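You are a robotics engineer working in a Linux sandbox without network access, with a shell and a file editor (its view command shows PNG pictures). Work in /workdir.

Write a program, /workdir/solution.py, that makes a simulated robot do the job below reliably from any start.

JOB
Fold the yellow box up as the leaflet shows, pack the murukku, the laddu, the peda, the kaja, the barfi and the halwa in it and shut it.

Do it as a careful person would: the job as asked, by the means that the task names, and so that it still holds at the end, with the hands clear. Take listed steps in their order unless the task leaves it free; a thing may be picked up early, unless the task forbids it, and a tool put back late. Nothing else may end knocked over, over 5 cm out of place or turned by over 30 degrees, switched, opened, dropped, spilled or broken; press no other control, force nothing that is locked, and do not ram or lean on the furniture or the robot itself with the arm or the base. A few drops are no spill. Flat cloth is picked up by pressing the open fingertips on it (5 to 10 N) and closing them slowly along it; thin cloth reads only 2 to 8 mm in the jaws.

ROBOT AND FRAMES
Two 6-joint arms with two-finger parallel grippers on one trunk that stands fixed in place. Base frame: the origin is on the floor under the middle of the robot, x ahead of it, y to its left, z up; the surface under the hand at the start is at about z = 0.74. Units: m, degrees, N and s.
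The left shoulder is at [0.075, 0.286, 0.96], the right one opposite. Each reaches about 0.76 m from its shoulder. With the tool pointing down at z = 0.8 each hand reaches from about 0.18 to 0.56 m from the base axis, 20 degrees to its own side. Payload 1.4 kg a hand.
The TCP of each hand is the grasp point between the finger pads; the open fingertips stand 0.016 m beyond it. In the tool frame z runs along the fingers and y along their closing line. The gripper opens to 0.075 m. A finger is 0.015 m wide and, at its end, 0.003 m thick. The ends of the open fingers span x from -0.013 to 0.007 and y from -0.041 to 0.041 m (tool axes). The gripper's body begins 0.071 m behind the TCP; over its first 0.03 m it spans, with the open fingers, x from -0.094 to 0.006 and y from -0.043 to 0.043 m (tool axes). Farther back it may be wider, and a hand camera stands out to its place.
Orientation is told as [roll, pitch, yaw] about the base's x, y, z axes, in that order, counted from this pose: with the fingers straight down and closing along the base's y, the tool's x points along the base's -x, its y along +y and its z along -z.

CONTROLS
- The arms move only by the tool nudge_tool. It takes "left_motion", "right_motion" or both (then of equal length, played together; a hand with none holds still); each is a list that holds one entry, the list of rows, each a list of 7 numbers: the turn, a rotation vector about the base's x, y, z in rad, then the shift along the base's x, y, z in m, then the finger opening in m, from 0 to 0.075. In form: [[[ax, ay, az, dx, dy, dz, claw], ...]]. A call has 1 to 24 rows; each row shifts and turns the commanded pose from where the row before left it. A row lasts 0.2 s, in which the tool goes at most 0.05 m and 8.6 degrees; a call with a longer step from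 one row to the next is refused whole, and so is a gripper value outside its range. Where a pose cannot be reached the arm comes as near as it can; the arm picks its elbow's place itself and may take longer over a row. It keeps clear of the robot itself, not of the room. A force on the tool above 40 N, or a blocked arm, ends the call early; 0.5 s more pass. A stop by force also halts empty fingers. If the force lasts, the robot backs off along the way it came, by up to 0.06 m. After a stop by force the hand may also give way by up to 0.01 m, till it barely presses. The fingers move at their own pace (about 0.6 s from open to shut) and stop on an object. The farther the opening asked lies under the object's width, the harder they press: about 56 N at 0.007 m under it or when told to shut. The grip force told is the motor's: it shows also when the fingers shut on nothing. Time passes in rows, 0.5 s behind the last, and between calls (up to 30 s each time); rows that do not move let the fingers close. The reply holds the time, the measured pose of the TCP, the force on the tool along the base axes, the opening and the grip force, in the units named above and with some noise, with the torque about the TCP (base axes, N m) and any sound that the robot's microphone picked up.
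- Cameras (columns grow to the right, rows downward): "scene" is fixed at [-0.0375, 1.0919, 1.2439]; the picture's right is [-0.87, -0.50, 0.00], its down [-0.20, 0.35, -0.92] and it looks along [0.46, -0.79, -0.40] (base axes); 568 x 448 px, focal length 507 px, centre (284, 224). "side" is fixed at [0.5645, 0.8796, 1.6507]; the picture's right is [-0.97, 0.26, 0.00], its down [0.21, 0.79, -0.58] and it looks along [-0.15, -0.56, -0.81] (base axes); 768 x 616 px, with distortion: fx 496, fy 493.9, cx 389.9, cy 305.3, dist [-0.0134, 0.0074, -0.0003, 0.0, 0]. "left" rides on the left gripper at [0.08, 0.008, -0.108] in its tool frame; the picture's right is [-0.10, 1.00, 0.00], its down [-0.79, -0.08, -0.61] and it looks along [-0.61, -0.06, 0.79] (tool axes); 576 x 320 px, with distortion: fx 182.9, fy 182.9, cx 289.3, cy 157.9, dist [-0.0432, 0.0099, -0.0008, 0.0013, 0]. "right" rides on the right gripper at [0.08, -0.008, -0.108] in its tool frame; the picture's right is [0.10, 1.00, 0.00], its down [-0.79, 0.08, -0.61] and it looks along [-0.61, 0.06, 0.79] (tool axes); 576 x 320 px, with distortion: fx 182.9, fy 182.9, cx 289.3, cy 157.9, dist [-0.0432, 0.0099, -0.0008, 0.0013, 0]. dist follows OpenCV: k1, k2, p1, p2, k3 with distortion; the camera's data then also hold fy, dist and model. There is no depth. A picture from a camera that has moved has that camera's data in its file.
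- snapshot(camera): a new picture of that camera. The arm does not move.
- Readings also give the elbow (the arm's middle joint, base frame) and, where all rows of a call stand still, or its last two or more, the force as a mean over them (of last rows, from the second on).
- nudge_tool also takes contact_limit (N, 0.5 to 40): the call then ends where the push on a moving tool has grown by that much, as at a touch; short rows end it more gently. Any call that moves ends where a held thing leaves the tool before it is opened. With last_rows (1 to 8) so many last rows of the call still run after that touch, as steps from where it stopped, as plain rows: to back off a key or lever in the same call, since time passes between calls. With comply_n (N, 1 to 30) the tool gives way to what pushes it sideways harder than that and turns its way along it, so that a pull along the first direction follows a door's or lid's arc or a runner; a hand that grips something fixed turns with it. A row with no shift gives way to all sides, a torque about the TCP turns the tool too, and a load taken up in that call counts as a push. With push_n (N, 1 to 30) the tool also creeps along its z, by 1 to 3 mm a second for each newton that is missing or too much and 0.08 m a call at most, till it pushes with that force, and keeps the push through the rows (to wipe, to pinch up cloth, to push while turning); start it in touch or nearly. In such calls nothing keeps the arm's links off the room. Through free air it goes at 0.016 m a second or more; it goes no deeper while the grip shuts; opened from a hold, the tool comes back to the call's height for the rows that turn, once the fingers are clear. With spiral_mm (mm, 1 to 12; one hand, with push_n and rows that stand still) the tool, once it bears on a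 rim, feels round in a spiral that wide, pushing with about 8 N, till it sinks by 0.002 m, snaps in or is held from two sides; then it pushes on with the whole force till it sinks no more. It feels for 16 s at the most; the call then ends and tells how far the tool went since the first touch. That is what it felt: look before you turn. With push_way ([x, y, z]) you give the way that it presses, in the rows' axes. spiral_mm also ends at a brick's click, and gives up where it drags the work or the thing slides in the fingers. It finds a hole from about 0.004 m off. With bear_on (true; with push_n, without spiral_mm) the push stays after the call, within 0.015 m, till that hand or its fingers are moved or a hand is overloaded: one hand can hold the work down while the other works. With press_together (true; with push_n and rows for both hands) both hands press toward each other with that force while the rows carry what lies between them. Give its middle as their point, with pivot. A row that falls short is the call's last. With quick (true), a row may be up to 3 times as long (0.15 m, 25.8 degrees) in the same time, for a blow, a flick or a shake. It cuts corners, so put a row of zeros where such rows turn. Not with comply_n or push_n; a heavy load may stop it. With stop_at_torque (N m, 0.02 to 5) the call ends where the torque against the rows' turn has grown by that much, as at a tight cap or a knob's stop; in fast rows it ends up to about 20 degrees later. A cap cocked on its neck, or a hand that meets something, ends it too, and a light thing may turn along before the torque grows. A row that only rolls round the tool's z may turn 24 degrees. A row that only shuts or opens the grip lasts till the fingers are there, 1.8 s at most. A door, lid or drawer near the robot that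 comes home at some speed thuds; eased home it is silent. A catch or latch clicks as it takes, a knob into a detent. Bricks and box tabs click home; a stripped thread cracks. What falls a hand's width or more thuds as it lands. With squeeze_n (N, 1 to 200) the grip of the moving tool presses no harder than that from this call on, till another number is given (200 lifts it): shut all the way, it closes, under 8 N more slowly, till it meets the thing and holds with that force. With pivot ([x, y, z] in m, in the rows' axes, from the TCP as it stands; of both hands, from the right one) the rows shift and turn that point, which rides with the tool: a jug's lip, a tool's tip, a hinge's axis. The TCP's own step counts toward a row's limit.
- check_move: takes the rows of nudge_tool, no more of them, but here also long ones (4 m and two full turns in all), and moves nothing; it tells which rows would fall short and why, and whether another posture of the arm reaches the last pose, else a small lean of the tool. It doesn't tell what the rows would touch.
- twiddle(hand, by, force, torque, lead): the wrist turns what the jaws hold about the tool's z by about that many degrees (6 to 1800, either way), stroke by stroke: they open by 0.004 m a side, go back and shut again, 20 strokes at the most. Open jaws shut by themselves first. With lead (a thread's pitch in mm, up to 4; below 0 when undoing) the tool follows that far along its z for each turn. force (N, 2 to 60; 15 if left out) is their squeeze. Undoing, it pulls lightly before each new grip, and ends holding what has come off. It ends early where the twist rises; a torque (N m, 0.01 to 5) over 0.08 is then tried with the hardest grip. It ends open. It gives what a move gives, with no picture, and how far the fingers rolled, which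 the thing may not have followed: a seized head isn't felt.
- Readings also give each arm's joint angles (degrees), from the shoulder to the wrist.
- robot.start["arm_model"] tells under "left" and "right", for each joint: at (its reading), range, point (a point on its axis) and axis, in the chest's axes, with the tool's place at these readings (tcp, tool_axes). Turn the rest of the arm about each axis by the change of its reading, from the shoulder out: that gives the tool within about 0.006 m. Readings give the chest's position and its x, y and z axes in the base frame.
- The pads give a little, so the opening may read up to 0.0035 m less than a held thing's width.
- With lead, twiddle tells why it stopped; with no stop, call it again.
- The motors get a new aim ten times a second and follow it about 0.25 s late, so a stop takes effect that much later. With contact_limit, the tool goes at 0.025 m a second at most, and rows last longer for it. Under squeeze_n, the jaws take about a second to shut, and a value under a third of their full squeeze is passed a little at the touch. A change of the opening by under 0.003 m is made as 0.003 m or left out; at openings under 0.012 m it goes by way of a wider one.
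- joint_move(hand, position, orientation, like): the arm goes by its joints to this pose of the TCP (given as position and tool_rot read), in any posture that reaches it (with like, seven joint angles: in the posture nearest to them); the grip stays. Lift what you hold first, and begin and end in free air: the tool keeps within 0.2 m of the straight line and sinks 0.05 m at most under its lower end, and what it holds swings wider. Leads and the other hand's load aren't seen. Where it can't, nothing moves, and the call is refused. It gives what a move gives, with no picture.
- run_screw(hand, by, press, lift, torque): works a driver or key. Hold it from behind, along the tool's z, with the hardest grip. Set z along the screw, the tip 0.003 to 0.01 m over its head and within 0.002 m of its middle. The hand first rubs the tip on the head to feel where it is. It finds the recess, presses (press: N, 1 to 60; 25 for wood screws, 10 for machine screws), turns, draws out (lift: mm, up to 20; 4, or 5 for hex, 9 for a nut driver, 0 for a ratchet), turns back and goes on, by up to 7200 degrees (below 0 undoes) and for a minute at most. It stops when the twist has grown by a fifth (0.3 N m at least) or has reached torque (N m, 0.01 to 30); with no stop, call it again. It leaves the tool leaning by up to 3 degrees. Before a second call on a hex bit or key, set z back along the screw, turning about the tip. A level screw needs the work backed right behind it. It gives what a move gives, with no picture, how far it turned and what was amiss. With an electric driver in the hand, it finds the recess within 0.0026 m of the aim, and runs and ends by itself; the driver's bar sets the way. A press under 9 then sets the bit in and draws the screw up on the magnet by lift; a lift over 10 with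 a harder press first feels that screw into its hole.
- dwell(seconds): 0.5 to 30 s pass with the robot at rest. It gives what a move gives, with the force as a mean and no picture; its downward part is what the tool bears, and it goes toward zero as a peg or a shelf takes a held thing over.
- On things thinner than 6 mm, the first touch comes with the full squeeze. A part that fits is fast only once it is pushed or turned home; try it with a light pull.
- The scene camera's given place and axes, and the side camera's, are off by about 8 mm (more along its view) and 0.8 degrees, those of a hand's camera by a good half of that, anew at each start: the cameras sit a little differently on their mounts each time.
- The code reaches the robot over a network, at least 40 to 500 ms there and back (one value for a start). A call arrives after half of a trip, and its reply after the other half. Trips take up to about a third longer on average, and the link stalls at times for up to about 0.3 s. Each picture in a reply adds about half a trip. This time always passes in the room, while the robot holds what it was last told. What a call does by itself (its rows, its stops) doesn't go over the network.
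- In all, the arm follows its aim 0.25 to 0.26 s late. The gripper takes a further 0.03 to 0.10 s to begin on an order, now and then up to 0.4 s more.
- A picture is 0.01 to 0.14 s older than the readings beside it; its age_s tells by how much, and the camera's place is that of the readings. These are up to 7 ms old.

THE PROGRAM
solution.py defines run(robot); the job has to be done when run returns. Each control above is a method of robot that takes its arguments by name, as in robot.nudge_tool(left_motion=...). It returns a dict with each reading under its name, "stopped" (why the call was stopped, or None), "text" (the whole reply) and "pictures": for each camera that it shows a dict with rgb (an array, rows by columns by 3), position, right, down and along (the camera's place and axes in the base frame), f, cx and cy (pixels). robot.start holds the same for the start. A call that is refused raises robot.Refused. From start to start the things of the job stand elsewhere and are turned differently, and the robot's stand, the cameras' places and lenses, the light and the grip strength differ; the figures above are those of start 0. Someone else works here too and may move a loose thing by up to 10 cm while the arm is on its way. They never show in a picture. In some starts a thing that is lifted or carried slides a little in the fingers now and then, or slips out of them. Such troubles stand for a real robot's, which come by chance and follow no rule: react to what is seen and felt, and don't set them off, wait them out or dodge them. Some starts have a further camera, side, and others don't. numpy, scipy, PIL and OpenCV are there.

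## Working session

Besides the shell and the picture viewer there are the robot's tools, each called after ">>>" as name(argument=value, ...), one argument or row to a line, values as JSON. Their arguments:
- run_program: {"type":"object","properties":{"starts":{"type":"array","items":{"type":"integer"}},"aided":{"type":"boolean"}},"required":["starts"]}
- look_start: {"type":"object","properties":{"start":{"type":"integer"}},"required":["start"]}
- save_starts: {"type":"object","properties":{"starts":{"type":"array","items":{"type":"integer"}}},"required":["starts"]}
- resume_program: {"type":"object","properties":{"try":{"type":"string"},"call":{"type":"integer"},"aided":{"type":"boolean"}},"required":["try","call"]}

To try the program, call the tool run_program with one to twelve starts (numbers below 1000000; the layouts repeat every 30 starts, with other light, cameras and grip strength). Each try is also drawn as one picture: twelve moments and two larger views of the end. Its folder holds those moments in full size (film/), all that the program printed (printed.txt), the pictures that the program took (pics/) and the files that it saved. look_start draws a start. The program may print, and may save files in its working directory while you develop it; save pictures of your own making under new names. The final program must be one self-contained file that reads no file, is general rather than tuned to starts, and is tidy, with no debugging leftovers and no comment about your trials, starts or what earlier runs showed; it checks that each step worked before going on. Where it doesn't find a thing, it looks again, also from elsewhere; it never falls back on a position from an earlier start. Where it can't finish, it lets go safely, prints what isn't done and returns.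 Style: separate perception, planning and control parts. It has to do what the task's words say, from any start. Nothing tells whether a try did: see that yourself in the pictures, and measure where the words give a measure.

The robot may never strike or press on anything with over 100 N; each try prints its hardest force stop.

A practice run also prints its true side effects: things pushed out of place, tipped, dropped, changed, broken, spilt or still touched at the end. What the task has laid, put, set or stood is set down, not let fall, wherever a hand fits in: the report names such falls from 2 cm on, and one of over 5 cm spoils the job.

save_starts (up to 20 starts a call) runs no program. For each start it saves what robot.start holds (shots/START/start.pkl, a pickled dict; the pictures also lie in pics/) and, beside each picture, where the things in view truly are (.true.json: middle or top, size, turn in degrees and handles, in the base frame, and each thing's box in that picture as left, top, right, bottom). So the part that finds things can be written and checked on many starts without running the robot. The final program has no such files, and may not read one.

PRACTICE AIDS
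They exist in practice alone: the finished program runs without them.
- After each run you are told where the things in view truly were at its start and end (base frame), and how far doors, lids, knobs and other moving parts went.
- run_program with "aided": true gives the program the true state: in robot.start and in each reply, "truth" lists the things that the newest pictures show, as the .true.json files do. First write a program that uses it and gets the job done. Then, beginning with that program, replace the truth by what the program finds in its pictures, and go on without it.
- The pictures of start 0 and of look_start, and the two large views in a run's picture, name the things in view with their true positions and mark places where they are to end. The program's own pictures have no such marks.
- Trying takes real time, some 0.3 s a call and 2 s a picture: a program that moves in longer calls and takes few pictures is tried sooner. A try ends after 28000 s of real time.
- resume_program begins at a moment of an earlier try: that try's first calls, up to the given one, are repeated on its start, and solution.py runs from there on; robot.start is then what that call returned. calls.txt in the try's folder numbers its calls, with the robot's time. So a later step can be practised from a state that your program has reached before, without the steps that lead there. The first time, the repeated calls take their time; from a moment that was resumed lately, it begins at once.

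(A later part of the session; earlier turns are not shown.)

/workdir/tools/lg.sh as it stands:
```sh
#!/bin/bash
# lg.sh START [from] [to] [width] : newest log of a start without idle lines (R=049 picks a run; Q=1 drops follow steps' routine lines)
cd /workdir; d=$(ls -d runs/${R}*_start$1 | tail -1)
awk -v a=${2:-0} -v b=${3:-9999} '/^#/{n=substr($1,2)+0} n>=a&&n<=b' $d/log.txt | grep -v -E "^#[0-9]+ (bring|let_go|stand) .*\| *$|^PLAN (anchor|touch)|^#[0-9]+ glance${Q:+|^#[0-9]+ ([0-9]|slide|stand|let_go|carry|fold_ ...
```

```bash
cd /workdir; for s in "16 458 478" "15 529 546" "19 551 570" "18 563 580" "6 469 488"; do set -- $s; echo "== $1"; R=067 tools/lg.sh $1 $2 $3 200 | grep -v bring; done
```

```text
== 16
#458 SWEETS lad 1.8 e -2,-7
#458 DONE pack the sweets t=926 real=1219 cpu=115
PLAN lower the lid l10:0.24 r10:0.24 gap 54
#462 1 s5.5 l 184,123,120 e -6,4,-2 F -2,0,1 r 184,-123,120 e 5,1,4 F -3,-2,-1
#463 2 s5.5 l 178,101,125 e -5,-2,-2 F 0,3,-1 r 178,-101,125 e 4,5,5 F -2,-5,-1 | 349,52,-1 lw=83 rw=87
#464 3 s5.5 l 177,89,126 e -6,-2,-2 F -3,6,-1 r 177,-89,126 e 4,3,5 F -1,-6,1 | 349,53,-1 bw=35 lw=103 rw=101
#465 3 s5.0 l 177,89,126 e -6,-2,-2 F -3,5,-1 r 177,-89,126 e 3,3,5 F -2,-6,0 | rw=102
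#466 7 s4.4 l 113,89,149 e -2,-2,-2 F 3,3,0 r 113,-89,149 e 3,3,2 F 3,-2,1 | 348,53,-1 bw=53 lw=102 l=24
#467 10 s3.7 l 62,89,146 e -2,-1,-3 F 2,3,1 r 62,-89,146 e 3,0,-2 F 2,-3,0 | 347,53,-1 lbe=89 lw=99 l=32 rw=98
#468 13 s3.6 l 14,89,126 e -3,0,-5 F 3,2,1 r 14,-89,126 e 3,-2,-2 F 2,-3,0 | lw=96 l=34 rw=97
#469 15 s3.9 l -7,89,105 e -2,0,-3 F 2,3,1 r -7,-89,105 e 3,-1,0 F 2,-2,1 | lw=97 l=40
#470 18 s4.0 l -21,89,66 e -5,1,2 F 0,6,2 r -21,-89,66 e 2,0,2 F 0,-5,4 | 349,53,-1 lw=94 l=55 rw=94
#471 lower_lid l -21,114,116 e -3,0,-3 F -1,1,-2 r -21,-114,116 e 3,2,3 F 0,1,-2 | 350,53,-1 ls=91 lw=90 rw=90 tf=63
#475 LOOK 318/354 335,71,-1 e -1,0,0 bw=90 l=52(+1) tf=63(-1) lw=89(+0) rw=89(+1)
PLAN lower the lid l0:0.91 r9:0.91 gap 117
== 15
#529 SWEETS mur 1.4 e -4,3 bar 0.7 e -2,1,0 lad 1.8 e -4,2
#529 DONE pack the sweets t=1165 real=1476 cpu=126
PLAN lower the lid l10:0.25 r10:0.25 gap 59
#533 1 s5.5 l 186,123,119 e -2,2,-1 F -2,2,0 r 186,-124,118 e -3,-2,-1 F -3,-3,0
#534 2 s5.5 l 180,101,124 e 0,-3,1 F -3,4,-1 r 180,-101,124 e -2,1,1 F -1,-4,0 | 343,-7,-2 lw=85 rw=86
#535 3 s5.5 l 179,89,125 e -1,-3,1 F -3,6,-0 r 179,-89,125 e -2,0,1 F -3,-7,0 | 343,-6,-1 lw=105 rw=103
#536 3 s5.1 l 179,89,125 e -1,-4,1 F -2,5,0 r 179,-89,125 e -2,0,1 F -1,-4,0
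#537 7 s4.7 l 114,89,149 e 1,-2,-1 F 2,3,0 r 114,-89,149 e -3,3,0 F 2,-3,2 | bw=52 lbe=88 lw=103 l=25 rw=104
#538 10 s4.0 l 63,89,146 e 2,1,-1 F 2,3,1 r 63,-89,146 e -4,1,-3 F 2,-3,0 | lw=101 l=35 rbe=89 rw=101
#539 13 s4.1 l 15,89,127 e -1,1,-3 F 2,2,1 r 15,-89,127 e -6,0,-3 F 1,-3,-0 | lbe=89 l=40 rw=100
#540 15 s4.2 l -7,89,105 e -3,1,-2 F 2,2,1 r -7,-89,105 e -6,1,-2 F 1,-2,0 | lw=99 l=43 rw=99
#541 18 s4.2 l -21,89,66 e -3,1,0 F -1,5,3 r -21,-89,66 e -5,-1,1 F 0,-4,2 | 346,-7,-1 lw=94 l=58 rw=94
#542 lower_lid l -21,114,116 e 1,-1,-1 F 0,0,-2 r -21,-114,116 e 0,1,1 F -1,0,-1 | ls=88 lw=86 rs=89 rw=86
#546 LOOK 303/337 345,1,-1 e 1,1,0 bw=90 l=58(+0) tf=62(-1) lw=89(+3) rw=89(+2)
#546 DONE lower the lid t=1200 real=1532 cpu=130
PLAN tuck the flap in l26:0.83 r15:0.98 gap 25
== 19
#551 SWEETS lad 3.5 e -23,145
#551 DONE pack the sweets t=1183 real=1460 cpu=130
PLAN lower the lid l7:0.27 r6:0.21 gap 63
#555 1 s5.5 l 184,123,120 e 1,3,3 F 1,1,1 r 184,-123,119 e 3,-2,6 F -3,-2,0
#556 2 s5.5 l 178,101,125 e 1,-2,2 F 3,2,0 r 178,-101,125 e 1,1,7 F -3,-4,-0 | 341,137,-3 bw=32 lw=85 l=19 rw=87
#557 3 s5.5 l 177,89,125 e 1,-2,2 F -2,5,-2 r 177,-89,125 e 2,-2,7 F -2,-8,-1 | lw=103 rw=100
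#558 3 s5.5 l 177,89,125 e 1,-2,3 F -2,6,-2 r 177,-89,125 e 1,-2,7 F -4,-7,-1 | bw=33 lw=104
#559 7 s5.5 l 113,89,149 e 1,0,-2 F 2,5,0 r 113,-89,149 e 8,2,4 F 2,-4,1 | 333,134,0 bw=44 lw=107 l=31 rw=103
#560 10 s5.2 l 61,89,146 e -3,-2,0 F 1,4,2 r 61,-89,146 e 11,2,6 F 4,-3,2 | 333,134,1 lw=106 l=43
#561 13 s4.6 l 14,89,126 e 0,-8,4 F 1,3,2 r 14,-89,126 e 12,1,3 F 3,-3,1 | 333,134,-1 lw=99 l=53 rw=99
#562 15 s3.6 l -8,89,104 e -5,-6,2 F 1,3,2 r -8,-89,104 e 6,1,3 F 2,-2,2 | 335,134,-2 lw=95 l=62 rw=96
#563 18 s3.0 l -21,89,66 e 1,-4,10 F -5,6,13 r -21,-89,66 e 13,8,31 F -2,-11,16 | 336,138,-1 lw=93 l=61 rw=97
#564 lower_lid l -21,114,116 e 1,-5,3 F 0,0,-1 r -21,-114,116 e -1,4,3 F -2,0,-1 | 336,139,-2 lbe=85 ls=89 lw=62 rs=90
#568 LOOK 259/288 336,139,-1 e 1,0,0 bw=40 l=30 tf=63 lw=61 rw=57(-2)
PLAN lower the lid l10:0.29 r10:0.15 gap 86
== 18
#563 SWEETS lad 2.8 e -16,133
#563 DONE pack the sweets t=1187 real=1472 cpu=118
PLAN lower the lid l9:0.34 r9:0.26 gap 50
#567 1 s5.5 l 193,124,113 e -3,5,1 F 3,1,0 r 193,-124,113 e 4,-2,3 F -2,-3,-1
#568 2 s5.5 l 187,101,119 e -3,-1,1 F 4,2,-1 r 187,-102,119 e 2,2,5 F -3,-7,-0 | 344,198,-4 lw=83 rw=87
#569 3 s5.5 l 186,89,120 e -4,-1,1 F 2,5,0 r 186,-89,120 e 2,1,6 F 0,-6,0 | 345,198,-3 bw=32 lw=104 rw=104
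#570 3 s5.3 l 186,89,120 e -4,-1,1 F 2,5,-2 r 186,-89,120 e 1,1,6 F 2,-2,2
#571 7 s5.1 l 121,89,148 e -3,-3,0 F 1,4,-1 r 121,-89,148 e 6,0,3 F 4,0,1 | 342,198,-3 bw=48 lw=106 l=27
#572 10 s4.7 l 68,89,147 e -5,-3,-2 F 2,4,0 r 68,-89,147 e 6,-1,3 F 4,-1,2 | lw=104 l=39 rw=100
#573 13 s4.5 l 17,89,128 e -3,-3,1 F 0,4,3 r 17,-89,128 e 8,0,-1 F 2,-1,1 | 344,198,-4 lw=99 l=46
#574 15 s4.3 l -7,89,106 e -3,-3,1 F 2,5,2 r -7,-89,106 e 5,-1,2 F 2,-3,2 | 345,197,-5 lw=98 l=52 rw=98
#575 18 s4.1 l -21,89,66 e -4,-5,17 F -3,7,14 r -21,-89,66 e 4,0,16 F -2,-8,9 | 347,197,-5 lw=97 l=58 rw=96
#576 lower_lid l -21,114,116 e -3,1,-3 F 1,-1,-1 r -21,-114,116 e 1,1,-1 F 0,1,-1 | 347,198,-5 lbe=96 ls=90 rs=90
#580 LOOK 290/317 346,202,-5 e -1,0,1 bw=41 l=25 tf=60 lw=60(-2) rw=57
PLAN lower the lid l10:0.32 r9:0.22 gap 69
== 6
#469 SWEETS ped 0.8 e 2,0
#469 DONE pack the sweets t=1011 real=1292 cpu=108
PLAN lower the lid l11:0.28 r10:0.23 gap 50
#473 1 s5.5 l 183,123,121 e -1,0,-2 F 1,1,1 r 183,-123,121 e 1,-1,1 F -2,-2,0
#474 2 s5.5 l 177,101,126 e -1,-4,-1 F 2,3,0 r 177,-101,126 e 2,4,3 F -3,-5,-1 | 349,125,-4 lw=88 rw=89
#475 3 s5.5 l 176,89,127 e -1,-1,-1 F 0,7,-1 r 176,-89,127 e 1,0,4 F -2,-8,0 | lw=104 rw=102
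#476 3 s5.5 l 176,89,127 e -1,-1,-1 F -2,6,-1 r 176,-89,127 e 1,0,4 F -3,-8,-1 | rw=103
#477 7 s5.5 l 112,89,149 e 1,-3,-2 F 3,5,0 r 112,-89,149 e 2,0,-2 F 2,-2,1 | 348,124,-3 bw=51 lw=106 l=26 rw=104
#478 10 s5.1 l 61,89,146 e -4,-13,-3 F 3,2,0 r 61,-89,146 e -3,7,-5 F 3,-1,0 | 347,125,-3 lbe=89 l=27 rbe=89 rw=103
#479 13 s3.0 l 14,89,126 e -4,-9,-3 F 2,1,2 r 14,-89,126 e 4,1,-1 F 2,-1,2 | lw=98 l=38 rw=93
#480 15 s3.0 l -8,89,104 e -6,-9,-1 F 1,2,1 r -8,-89,104 e 1,2,-2 F -1,-2,2 | 347,124,-3 lw=96 l=41 rw=91
#481 18 s3.0 l -21,89,66 e 2,-10,5 F -1,3,4 r -21,-89,66 e 7,5,10 F -2,-5,7 | lw=95 rw=93
#482 lower_lid l -21,114,116 e 0,-3,-4 F 0,0,-2 r -21,-114,116 e 1,2,-3 F 0,-1,-2 | 347,125,-4 lbe=87 rbe=88 rs=90
#486 LOOK 265/297 346,127,-4 e 1,1,0 bw=38 l=27 tf=59 lw=60 rw=57
PLAN lower the lid l10:0.25 r9:0.15 gap 66
```

```bash
cd /workdir; sed -n '/^class Box/,/    def edges/p' src/a_base.py; cat dev/devtools.py | head -120
```

```text
class Box:
    """The box as a tree of flat panels: where it lies and how far each hinge is folded."""

    PANELS = list(pattern())
    PARENT = {name: panel[0] for name, panel in pattern().items()}
    FLAT = {name: shift(u / 1000, v / 1000, CARD / 2) @ turn(Z, way) for name, (_, u, v, way, _) in pattern().items()}
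    OUTLINE = {name: np.array(panel[4]) / 1000 for name, panel in pattern().items()}
    SAMPLES = edge_samples()
    OWNERS = SAMPLES[:, 0].astype(int)
    RIMS = np.array([name.endswith(("side", "ear")) for name in PANELS])[OWNERS]    # cut edges that come to face upward
    LATCHED = {"front wall": 90.0, "wall top": 82.0, "inner wall": 98.0, "left front ear": 90.0, "right front ear": 90.0}

    def __init__(self, pose, angles=None):
        self.pose = pose
        self.angles = dict.fromkeys(self.PANELS, 0.0) | (angles or {})

    def folded(self, angles):
        return Box(self.pose, self.angles | angles)

    def at(self, pose):
        return Box(pose, self.angles)

    @classmethod
    def hangs_on(cls, name, hinges):
        return name is not None and (name in hinges or cls.hangs_on(cls.PARENT[name], hinges))

    @classmethod
    def moved_by(cls, hinges):
        """Which of the edge samples these hinges move."""
        return np.array([cls.hangs_on(name, hinges) for name in cls.PANELS])[cls.OWNERS]

    def frame(self, name, angle=None):
        """A panel's pose, if need be at other angles of its own hinge."""
        parent = self.PARENT[name]
        if parent is None:
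            return self.pose @ self.FLAT[name]
        angle = self.angles[name] if angle is None else angle
        return self.frame(parent) @ (inverse(self.FLAT[parent]) @ self.FLAT[name]) @ turn(-Y, angle)

    def frames(self):
        return np.stack(np.broadcast_arrays(*map(self.frame, self.PANELS)), -3)

    def edges(self, chosen=slice(None)):
import pickle, sys, time, os, traceback
np.set_printoptions(precision=1, suppress=True, linewidth=220, legacy='1.25')
KEY = {n: ''.join(w[0] for w in n.split()) for n in Box.PANELS}
def fmt(v, d=0): return ','.join(f'{x:.{d}f}'.replace('-0', '0') if abs(x) < .5 and d == 0 else f'{x:.{d}f}' for x in v)
def xyw(P): return np.array([P[0, 3] * 1000, P[1, 3] * 1000, bearing(*P[:2, 0])])
class Spy:
    """wraps the robot: remembers truth, logs"""
    def __init__(s, robot):
        s.r = robot; s.start = robot.start; s.Refused = robot.Refused; s.T = {}; s.now = {}; s.n = 0; s.note(robot.start); s.out = open('log.txt', 'w'); s.last = robot.start; s.shown = {}; s.t0 = time.time()
    def note(s, r, keep=False):
        if 'truth' in r: s.now = (s.now if keep else {}) | {t['name'].replace('yellow box ', '').replace('lid wing', 'wing').replace('lid flap', 'tuck flap'): t for t in r['truth']}; s.T.update(s.now)
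    def say(s, *a): print(*a, file=s.out, flush=True)
    def __getattr__(s, name):
        def call(**kw):
            r = getattr(s.r, name)(**kw); s.n += 1; s.note(r, name == 'snapshot')
            if 't' in r: s.last = r
            return r
        return call
    def pose(s):
        b = s.now.get('yellow box')
        if b: return shift(*b['centre'][:2], TABLE_Z) @ turn(Z, b['yaw'] + 90.0)
        f, k = s.now.get('left side'), s.now.get('right side')
        if f and k: f, k = np.array(f['pivot']), np.array(k['pivot']); return shift(*(f + k)[:2] / 2, TABLE_Z) @ turn(Z, bearing(*(f - k)[:2]) - 90)
    def angles(s):
        b = s.now.get('yellow box'); items = {}
        if b: items['box'] = f"{b['centre'][0]*1000:.0f},{b['centre'][1]*1000:.0f},{b['yaw']+90:.0f}" + (f" t{b['tilt']}" if b['tilt'] else '')
        for n, t in sorted(s.now.items()):
            if 'now' in t: items[n] = f"{KEY.get(n, n)}={round(t['now'])}"
        out = [v for k, v in items.items() if s.shown.get(k, v[:v.find('=')] + '=0') != v]; s.shown.update(items)
        return '| ' + ' '.join(out)
class DevRig(Rig):
    tag = ''; job = None
    def play(s, rest=1, squeeze=FIRM):
        moving = [h for h in s.hands if h.rows]; tag = s.tag or sys._getframe(1).f_code.co_name; s.tag = ''
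        try: Rig.play(s, rest, squeeze)
        except Failure as e: s.robot.say(f'#{s.robot.n} STOP {tag}', str(e)[:200], s.robot.angles()); raise
        I = inverse(s.job.frame); txt = ''
        for h in moving:
            a, b = I @ h.goal(), I @ h.pose()
            txt += f" {h.name[0]} {fmt(a[:3,3]*1000)} e {fmt((b-a)[:3,3]*1000)} F {fmt(I[:3,:3]@h.force)}" + (f" g{h.opening*1000:.0f}" if h.opening > .001 else '')
        s.robot.say(f"#{s.robot.n} {tag}{txt}", s.robot.angles())
    def view(s, hand, reply=None):
        reply = reply or s.robot.snapshot(camera=hand.name); v = Rig.view(s, hand, reply); p = dict(reply['pictures'][hand.name]); p['rgb'] = cv2.imencode('.png', p['rgb'])[1]
        v.raw = (p, copy.copy(hand.arm), hand.way, hand.opening, s.other(hand).postures().true); return v
class DevJob(Job):
    gauge = frame = np.eye(4); trust = False
    def dump(s, kind, views, *more):
        pickle.dump(([v.raw for v in views], s.rig.robot.now, s.truth(), s.gauge, *more), open(f'{kind}{s.rig.robot.n:04d}.pkl', 'wb'))
    def truth(s):
        P = s.rig.robot.pose(); now = s.rig.robot.now
        return (None if P is None else s.gauge @ P), {n: now[n]['now'] for n in Box.PANELS if n in now and 'now' in now[n]}
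    def take_views(s, targets, wish):
        s.seen = Job.take_views(s, targets, wish); return s.seen
    def survey(s):
        Job.survey(s); spy = s.rig.robot; s.frame = s.box.pose
        if 'yellow box' in spy.T:
            spy.now = dict(spy.T); s.gauge = s.box.pose @ inverse(spy.pose()); t = spy.T.get('pink tray')
            spy.say('LOOK box', fmt(xyw(s.box.pose)), 'gauge', fmt(xyw(s.box.pose) - xyw(spy.pose()), 1), 'tray', fmt(xyw(s.tray)), t and fmt((s.tray[:2, 3] - apply(s.gauge, t['centre'])[:2]) * 1000))
        s.save()
    def judge(s, views, found):
        spy = s.rig.robot; P, A = s.truth(); s.dump('look', views, (s.box.pose, s.box.angles), s.doubts); wide, due, shown = find_box.log
        txt = f"#{spy.n} LOOK {'wide ' * wide}{shown.sum():.0f}/{due.sum():.0f}"
        if found:
            e = np.zeros(3) if P is None else xyw(inverse(P) @ found.pose); doubted = [n for d in s.doubts for n in d]
            txt += f" {fmt(xyw(found.pose))} e {fmt(e)} " + ' '.join(f"{KEY[n]}={a:.0f}" + (f"({a - A[n]:+.0f})" if n in A else '') for n, a in found.angles.items() if n in doubted or abs(a - A.get(n, a)) > 4 and n not in FRONT[1:])
            if not s.trust and (norm(e[:2]) > 6 or abs(e[2]) > 3 or any(abs(found.angles[n] - A[n]) > (14 if n in FRONT[1:] or 'wing' in n or 'tuck' in n else 8) for n in A)):
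                txt += ' WRONG'; found = Box(found.pose if P is None else P, found.angles | A)
            s.frame = found.pose
        elif not s.trust and P is not None: txt += ' NONE'; found = Box(P, s.box.angles | A); s.frame = P
        spy.say(txt); return found
    def judge_glance(s, views):
        P, A = s.truth(); s.dump('glance', views, (s.box.pose, s.box.angles))
        s.rig.robot.say(f"#{s.rig.robot.n} {'glance' if s.wary else 'ALARM'}", fmt(box_has_moved.log), '' if P is None else 'true ' + fmt(xyw(inverse(P) @ s.box.pose)))
    def judge_sweets(s, found):
        T = s.rig.robot.now; txt = ''
        if len(found) != 1: s.dump('sweets', s.seen, s.tray, s.sweets())
        for n, (d, p) in found.items():
            txt += f" {n[:3]} {d:.1f}"
            if n in T: txt += f" e {fmt((p[:2, 3] - apply(s.gauge, T[n]['centre'])[:2]) * 1000)}" + ('' if n in ROUND else f",{wrap(bearing(*p[:2, 0]) - T[n]['yaw'], 90 if n == 'barfi' else 180):.0f}")
        s.rig.robot.say(f"#{s.rig.robot.n} SWEETS" + txt)
    def look(s):
        Job.look(s); s.save()
    def attempt(s, act, failures):
        def wrapped():
            try: act()
            except Failure as e: s.rig.robot.say(f'#{s.rig.robot.n} FAIL', str(e)[:120]); raise
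        return Job.attempt(s, wrapped, failures)
    def save(s):
        hands = [{k: v for k, v in h.__dict__.items() if k != 'arm'} | {'arm': h.arm.__dict__} for h in s.rig.hands]
        job = {k: v for k, v in s.__dict__.items() if k not in ('rig', 'planner', 'box', 'seen')}
        pickle.dump((s.rig.robot.n, hands, job, (s.box.pose, s.box.angles), [b.__dict__ for b in s.planner.fixed], s.rig.robot.T), open(f'state{s.rig.robot.n}.pkl', 'wb'))
import copyreg
copyreg.pickle(Arm, lambda a: (dict, (a.__dict__,)))
Arm.__copy__ = lambda a: dict(a.__dict__)
def blank(cls, d): o = cls.__new__(cls); o.__dict__.update(d); return o
def setup(robot, state=None, cls=DevJob):
    global note
    spy = Spy(robot); note = lambda *a: a[0] != 'look' and spy.say('PLAN', *a)
    if not state: rig = DevRig(spy); job = cls(rig)
    else:
        spy.n, hands, fields, box, fixed, T = pickle.load(open('/workdir/runs/' + state, 'rb')); spy.T = T | spy.T
        rig = blank(DevRig, {'robot': spy, 'hands': [blank(Hand, h | {'variety': 0.0, 'arm': blank(Arm, h['arm'])}) for h in hands]})
        job = cls(rig); job.__dict__.update(fields); job.box = Box(*box); job.planner.furnish(job.tray); job.planner.fixed = [blank(Block, b) for b in fixed]
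    rig.job = job; return job, rig
def whole(robot, state=None, trust=False, upto=99, cls=DevJob, most=1500):
    job, rig = setup(robot, state, cls); job.trust = trust; spy = rig.robot
    for task, act, goal in ([('find', job.survey, None)] * (not state) + job.steps()[:upto]):
        try: job.achieve(act, goal); spy.say(f"#{spy.n} DONE {task} t={spy.last['t']:.0f} real={time.time() - spy.t0:.0f} cpu={time.process_time():.0f}")
        except Failure as e: spy.say('GAVE UP', task, e); print('GAVE UP', task, e); rig.retreat(); break
        except Exception: spy.say('CRASH', traceback.format_exc()[-700:]); print('CRASH', task); return job
        if spy.n > most: break
    with contextlib.suppress(Failure): rig.bring({h: h.parked() for h in rig.hands}, job.planner.blocks(job.box))
    return job
```

```bash
cd /workdir; ls runs/067_start4/pics | wc -l; ls runs/067_start4/pics | tail -8; sed -n '463,467p' runs/067_start4/calls.txt | cut -c1-200; sed -n '/^def pattern/,/^def edge_samples/p' src/a_base.py; for s in 3 5 7 11 13 4 12 15; do echo == $s; grep -A12 "PLAN lower the lid" runs/066_start$s/log.txt | grep -v "bring\|glance" | head -12 | grep " 7 s\| 10 s\| 13 s\| 15 s\| 18 s" | cut -c1-170;  grep -A15 "PLAN lower the lid" runs/066_start$s/log.txt | grep -m1 " 18 s" | cut -c1-170; done
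```

```text
272
614_left.json
614_left.png
615_right.json
615_right.png
629_left.json
629_left.png
630_right.json
630_right.png
463 1023.9 s nudge_tool
464 1026.1 s nudge_tool
465 1028.9 s nudge_tool
466 1032.0 s nudge_tool
467 1035.4 s nudge_tool
def pattern():
    """The blank in mm. For each panel: its parent, its hinge's place, the way it points, and its outline.

    The box's x runs from the front wall to the lid. A panel's own x runs out from its hinge, its y along
    the hinge and its z out of its inner face.
    """
    panels = {
        "floor": (None, 0.0, 0.0, 0, mirrored([(-85.0, -95.0), (85.0, -95.0)])),
        "front wall": ("floor", -86.6, 0.0, 180, mirrored([(0.0, -96.0), (50.9, -96.0)])),
        "wall top": ("front wall", -137.5, 0.0, 180, mirrored([(0.0, -94.2), (6.8, -94.2)])),
        "inner wall": ("wall top", -144.3, 0.0, 180, mirrored(
            [(0.0, -94.2), (50.0, -91.5), (50.0, -72.0), (52.9, -71.0), (52.9, -37.0), (50.0, -36.0)])),
        "back wall": ("floor", 86.8, 0.0, 0, mirrored([(0.0, -96.0), (50.7, -96.0)])),
        "lid": ("back wall", 137.5, 0.0, 0, mirrored([(0.0, -92.2), (164.5, -92.2)])),
        "tuck flap": ("lid", 302.0, 0.0, 0, mirrored([(0.0, -87.7), (43.0, -75.7)])),
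    }
    ear = [(0.0, 3.0), (60.0, 3.0), (60.0, 39.5), (40.5, 49.8), (0.0, 49.8)]
    wing = [(0.0, 7.2), (1.8, 7.2), (16.3, 14.0), (32.3, 32.5), (43.1, 55.5), (43.1, 141.5), (0.0, 158.2)]
    for name, side in (("left", 1), ("right", -1)):
        panels[name + " side"] = ("floor", 0.0, side * 96.5, side * 90, mirrored([(0.0, -85.0), (51.5, -85.0)]))
        panels[name + " front ear"] = (name + " side", -83.0, side * 96.5, 180, [(r, -side * t) for r, t in ear])
        panels[name + " back ear"] = (name + " side", 83.0, side * 96.5, 0, [(r, side * t) for r, t in ear])
        panels[name + " wing"] = ("lid", 137.5, side * 92.2, side * 90, [(r, -side * t) for r, t in wing])
    return panels


def edge_samples(step=7.0):
== 3
#466 7 s3.0 l 120,94,149 e -1,-2,-1 F 2,2,1 r 120,-94,149 e -1,-2,-6 F 3,-1,0 | 331,152,-2 bw=57 lbe=89 lw=88 l=19 rw=91
#467 10 s3.1 l 67,94,147 e -3,-1,-4 F 3,2,-0 r 67,-94,147 e -1,-3,-8 F 2,0,-1 | 330,152,-2 l=22 rw=90
#468 13 s3.3 l 17,94,128 e -1,-1,-2 F 2,1,0 r 17,-94,128 e -1,-5,-7 F 3,-1,0 | 317,152,-3 lbe=90 l=26 rw=89
#469 15 s3.8 l -7,94,106 e -1,-3,0 F 2,3,1 r -7,-94,106 e -1,-5,-5 F 3,-2,0 | 311,152,-3 lw=89 l=40
#470 18 s4.0 l -21,94,66 e -1,-5,1 F 0,3,2 r -21,-94,66 e -2,-2,-2 F 0,-4,3 | 310,151,-3 lw=92 l=57 rw=93
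#470 18 s4.0 l -21,94,66 e -1,-5,1 F 0,3,2 r -21,-94,66 e -2,-2,-2 F 0,-4,3 | 310,151,-3 lw=92 l=57 rw=93
== 5
#465 7 s4.6 l 117,94,149 e 1,-2,0 F 3,3,2 r 117,-94,149 e -2,-1,-3 F 2,-2,1 | 343,108,-6 bw=56 l=22
#466 10 s4.4 l 65,94,147 e -1,-1,-2 F 2,2,-0 r 65,-94,147 e -3,-3,-5 F 3,-2,-1 | lbe=89 lw=96 l=27 rbe=89 rw=93
#467 13 s4.6 l 16,94,127 e 2,-1,-2 F 3,3,0 r 16,-94,127 e -2,-3,-6 F 3,-2,-1 | 339,108,-6 lbe=90 lw=95 l=30 rbe=90
#468 15 s4.9 l -7,94,105 e 1,-2,-1 F 3,4,0 r -7,-94,105 e 0,-2,-1 F 2,-3,0 | 332,108,-6 lw=96 l=42 rw=94
#469 18 s5.0 l -21,94,66 e 1,-1,0 F 1,5,2 r -21,-94,66 e 1,-1,1 F 1,-4,2 | lw=97 l=65 rw=95
#469 18 s5.0 l -21,94,66 e 1,-1,0 F 1,5,2 r -21,-94,66 e 1,-1,1 F 1,-4,2 | lw=97 l=65 rw=95
== 7
#575 7 s3.8 l 105,94,150 e 1,-2,-2 F 2,3,1 r 105,-94,150 e -5,1,-3 F 2,-2,1 | 337,140,-2 lw=94 l=29 rbe=88 rw=95
#576 10 s3.4 l 56,94,145 e 1,0,-3 F 2,3,0 r 56,-94,145 e -3,-2,-5 F 3,0,1 | 335,140,-2 lw=91 l=30 rbe=89 rw=93
#577 13 s3.6 l 11,94,124 e 4,-1,-2 F 1,1,0 r 11,-94,124 e -1,-5,-5 F 2,-2,1 | 332,138,-2 lbe=90 l=34 rbe=90 rw=91
#578 15 s4.0 l -8,94,103 e 1,-2,-1 F 2,3,-0 r -8,-94,103 e -1,-4,-4 F 3,-1,1 | 328,138,-1 l=45 rw=92
#579 18 s4.3 l -21,94,66 e 2,-2,1 F 1,3,2 r -21,-94,66 e 0,-3,0 F 0,-2,1 | lw=92 l=64 rw=93
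#579 18 s4.3 l -21,94,66 e 2,-2,1 F 1,3,2 r -21,-94,66 e 0,-3,0 F 0,-2,1 | lw=92 l=64 rw=93
== 11
#522 7 s4.1 l 108,94,150 e 7,-1,-3 F 4,3,1 r 108,-94,150 e -3,5,2 F 3,-2,2 | 354,106,-1 bw=53 l=28 rw=101
#523 10 s3.4 l 58,94,145 e 3,0,-5 F 4,2,0 r 58,-94,145 e -5,0,-1 F 2,-2,1 | 354,106,0 lbe=89 lw=91 l=34 rbe=89 rw=97
#524 13 s3.4 l 12,94,125 e 5,0,-3 F 1,2,1 r 12,-94,125 e -3,-2,-2 F 0,-3,1 | lbe=90 lw=90 rbe=90 rw=95
#525 15 s3.6 l -8,94,104 e 5,1,-2 F 2,4,0 r -8,-94,104 e 0,-1,0 F 2,-2,1 | 353,106,0 l=43
#526 18 s3.9 l -21,94,66 e 3,0,-2 F 0,3,1 r -21,-94,66 e 1,0,1 F 0,-3,1 | lw=92 l=62 rw=96
#526 18 s3.9 l -21,94,66 e 3,0,-2 F 0,3,1 r -21,-94,66 e 1,0,1 F 0,-3,1 | lw=92 l=62 rw=96
== 13
#528 7 s3.7 l 100,94,150 e 0,-2,-3 F 2,2,1 r 100,-94,150 e 1,0,-2 F 3,-2,1 | lbe=89 lw=98 l=29 rw=94
#529 10 s3.4 l 52,94,144 e 0,1,-6 F 3,3,-1 r 52,-94,144 e 1,-3,-4 F 2,-2,0 | lw=95 l=32 rw=91
#530 13 s3.9 l 9,94,123 e 1,2,-4 F 2,3,-1 r 9,-94,123 e 4,-2,-2 F 3,-3,0 | 332,-3,-1 lbe=90 lw=94 l=33 rw=90
#531 15 s4.4 l -9,94,102 e 1,0,-3 F 1,4,1 r -9,-94,102 e 3,-1,0 F 0,-4,2 | 328,-3,-1 l=46
#532 18 s4.6 l -21,94,66 e 3,0,0 F 1,3,1 r -21,-94,66 e 4,0,1 F 0,-4,2 | lw=95 l=66 rw=93
#532 18 s4.6 l -21,94,66 e 3,0,0 F 1,3,1 r -21,-94,66 e 4,0,1 F 0,-4,2 | lw=95 l=66 rw=93
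== 4
#582 7 s3.7 l 106,94,149 e 3,1,-4 F 2,2,1 r 106,-94,149 e -2,1,-3 F 2,-2,0 | 341,144,-2 lw=88 l=30 rw=97
#583 10 s3.7 l 57,94,145 e 1,1,-5 F 2,1,-1 r 57,-94,145 e -4,-1,-8 F 2,-1,0 | l=33 rw=92
#584 13 s4.0 l 11,94,124 e 2,3,-3 F 0,2,1 r 11,-94,124 e -2,0,-8 F 1,-2,1 | 335,145,-2 lw=87 l=35 rw=93
#585 15 s4.4 l -8,94,103 e 6,2,-1 F 1,3,0 r -8,-94,103 e 3,1,-3 F 2,-1,1 | 332,145,-2 lw=88 l=40 rw=96
#586 18 s4.4 l -21,94,66 e 9,2,6 F 0,7,6 r -21,-94,66 e 12,11,23 F 3,-8,13 | 331,147,-2 rw=104
#586 18 s4.4 l -21,94,66 e 9,2,6 F 0,7,6 r -21,-94,66 e 12,11,23 F 3,-8,13 | 331,147,-2 rw=104
== 12
#550 7 s4.0 l 104,94,150 e -1,-2,-5 F 2,1,0 r 104,-94,150 e 0,1,-3 F 1,-3,1 | lw=95 l=26 rw=93
#551 10 s3.6 l 55,94,145 e -1,0,-8 F 3,1,0 r 55,-94,145 e 0,-3,-5 F 2,-1,0 | lw=91 l=28 rw=89
#552 13 s3.9 l 11,94,124 e 1,1,-5 F 1,2,0 r 11,-94,124 e 4,-3,-2 F 1,-3,1 | 341,-3,-4 lw=90 l=31 rw=87
#553 15 s4.4 l -8,94,103 e 4,1,-2 F 3,4,1 r -8,-94,103 e 7,-2,0 F 1,-5,4 | 337,-3,-5 lw=92 l=40 rw=86
#554 18 s4.7 l -21,94,66 e 14,-6,18 F 2,9,15 r -21,-94,66 e 11,-1,6 F 0,-9,7 | 335,-2,-5 lw=103 rw=87
#554 18 s4.7 l -21,94,66 e 14,-6,18 F 2,9,15 r -21,-94,66 e 11,-1,6 F 0,-9,7 | 335,-2,-5 lw=103 rw=87
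== 15
#792 7 s4.2 l 105,94,150 e -6,-3,-3 F 2,1,0 r 105,-94,150 e 0,2,-7 F 3,-2,0 | 341,-6,-1 lbe=89 lw=98 l=24 rw=94
#793 10 s3.7 l 56,94,145 e -4,1,-5 F 2,1,-1 r 56,-94,145 e 0,-1,-7 F 2,-2,0 | 337,-6,-2 lw=94 l=27 rw=88
#794 13 s3.9 l 11,94,124 e -1,3,-3 F 0,3,-1 r 11,-94,124 e 2,0,-3 F -1,-2,1 | 330,-6,-2 lbe=90 l=31
#795 15 s4.3 l -8,94,103 e 1,2,0 F 2,3,1 r -8,-94,103 e 3,0,-2 F 1,-3,2 | 328,-6,-2 l=40 rs=92
#796 18 s4.6 l -21,94,66 e 11,-6,22 F 2,10,15 r -21,-94,66 e 7,-3,9 F 2,-11,10 | 327,-8,-2 lw=102 rw=87
#796 18 s4.6 l -21,94,66 e 11,-6,22 F 2,10,15 r -21,-94,66 e 7,-3,9 F 2,-11,10 | 327,-8,-2 lw=102 rw=87
```

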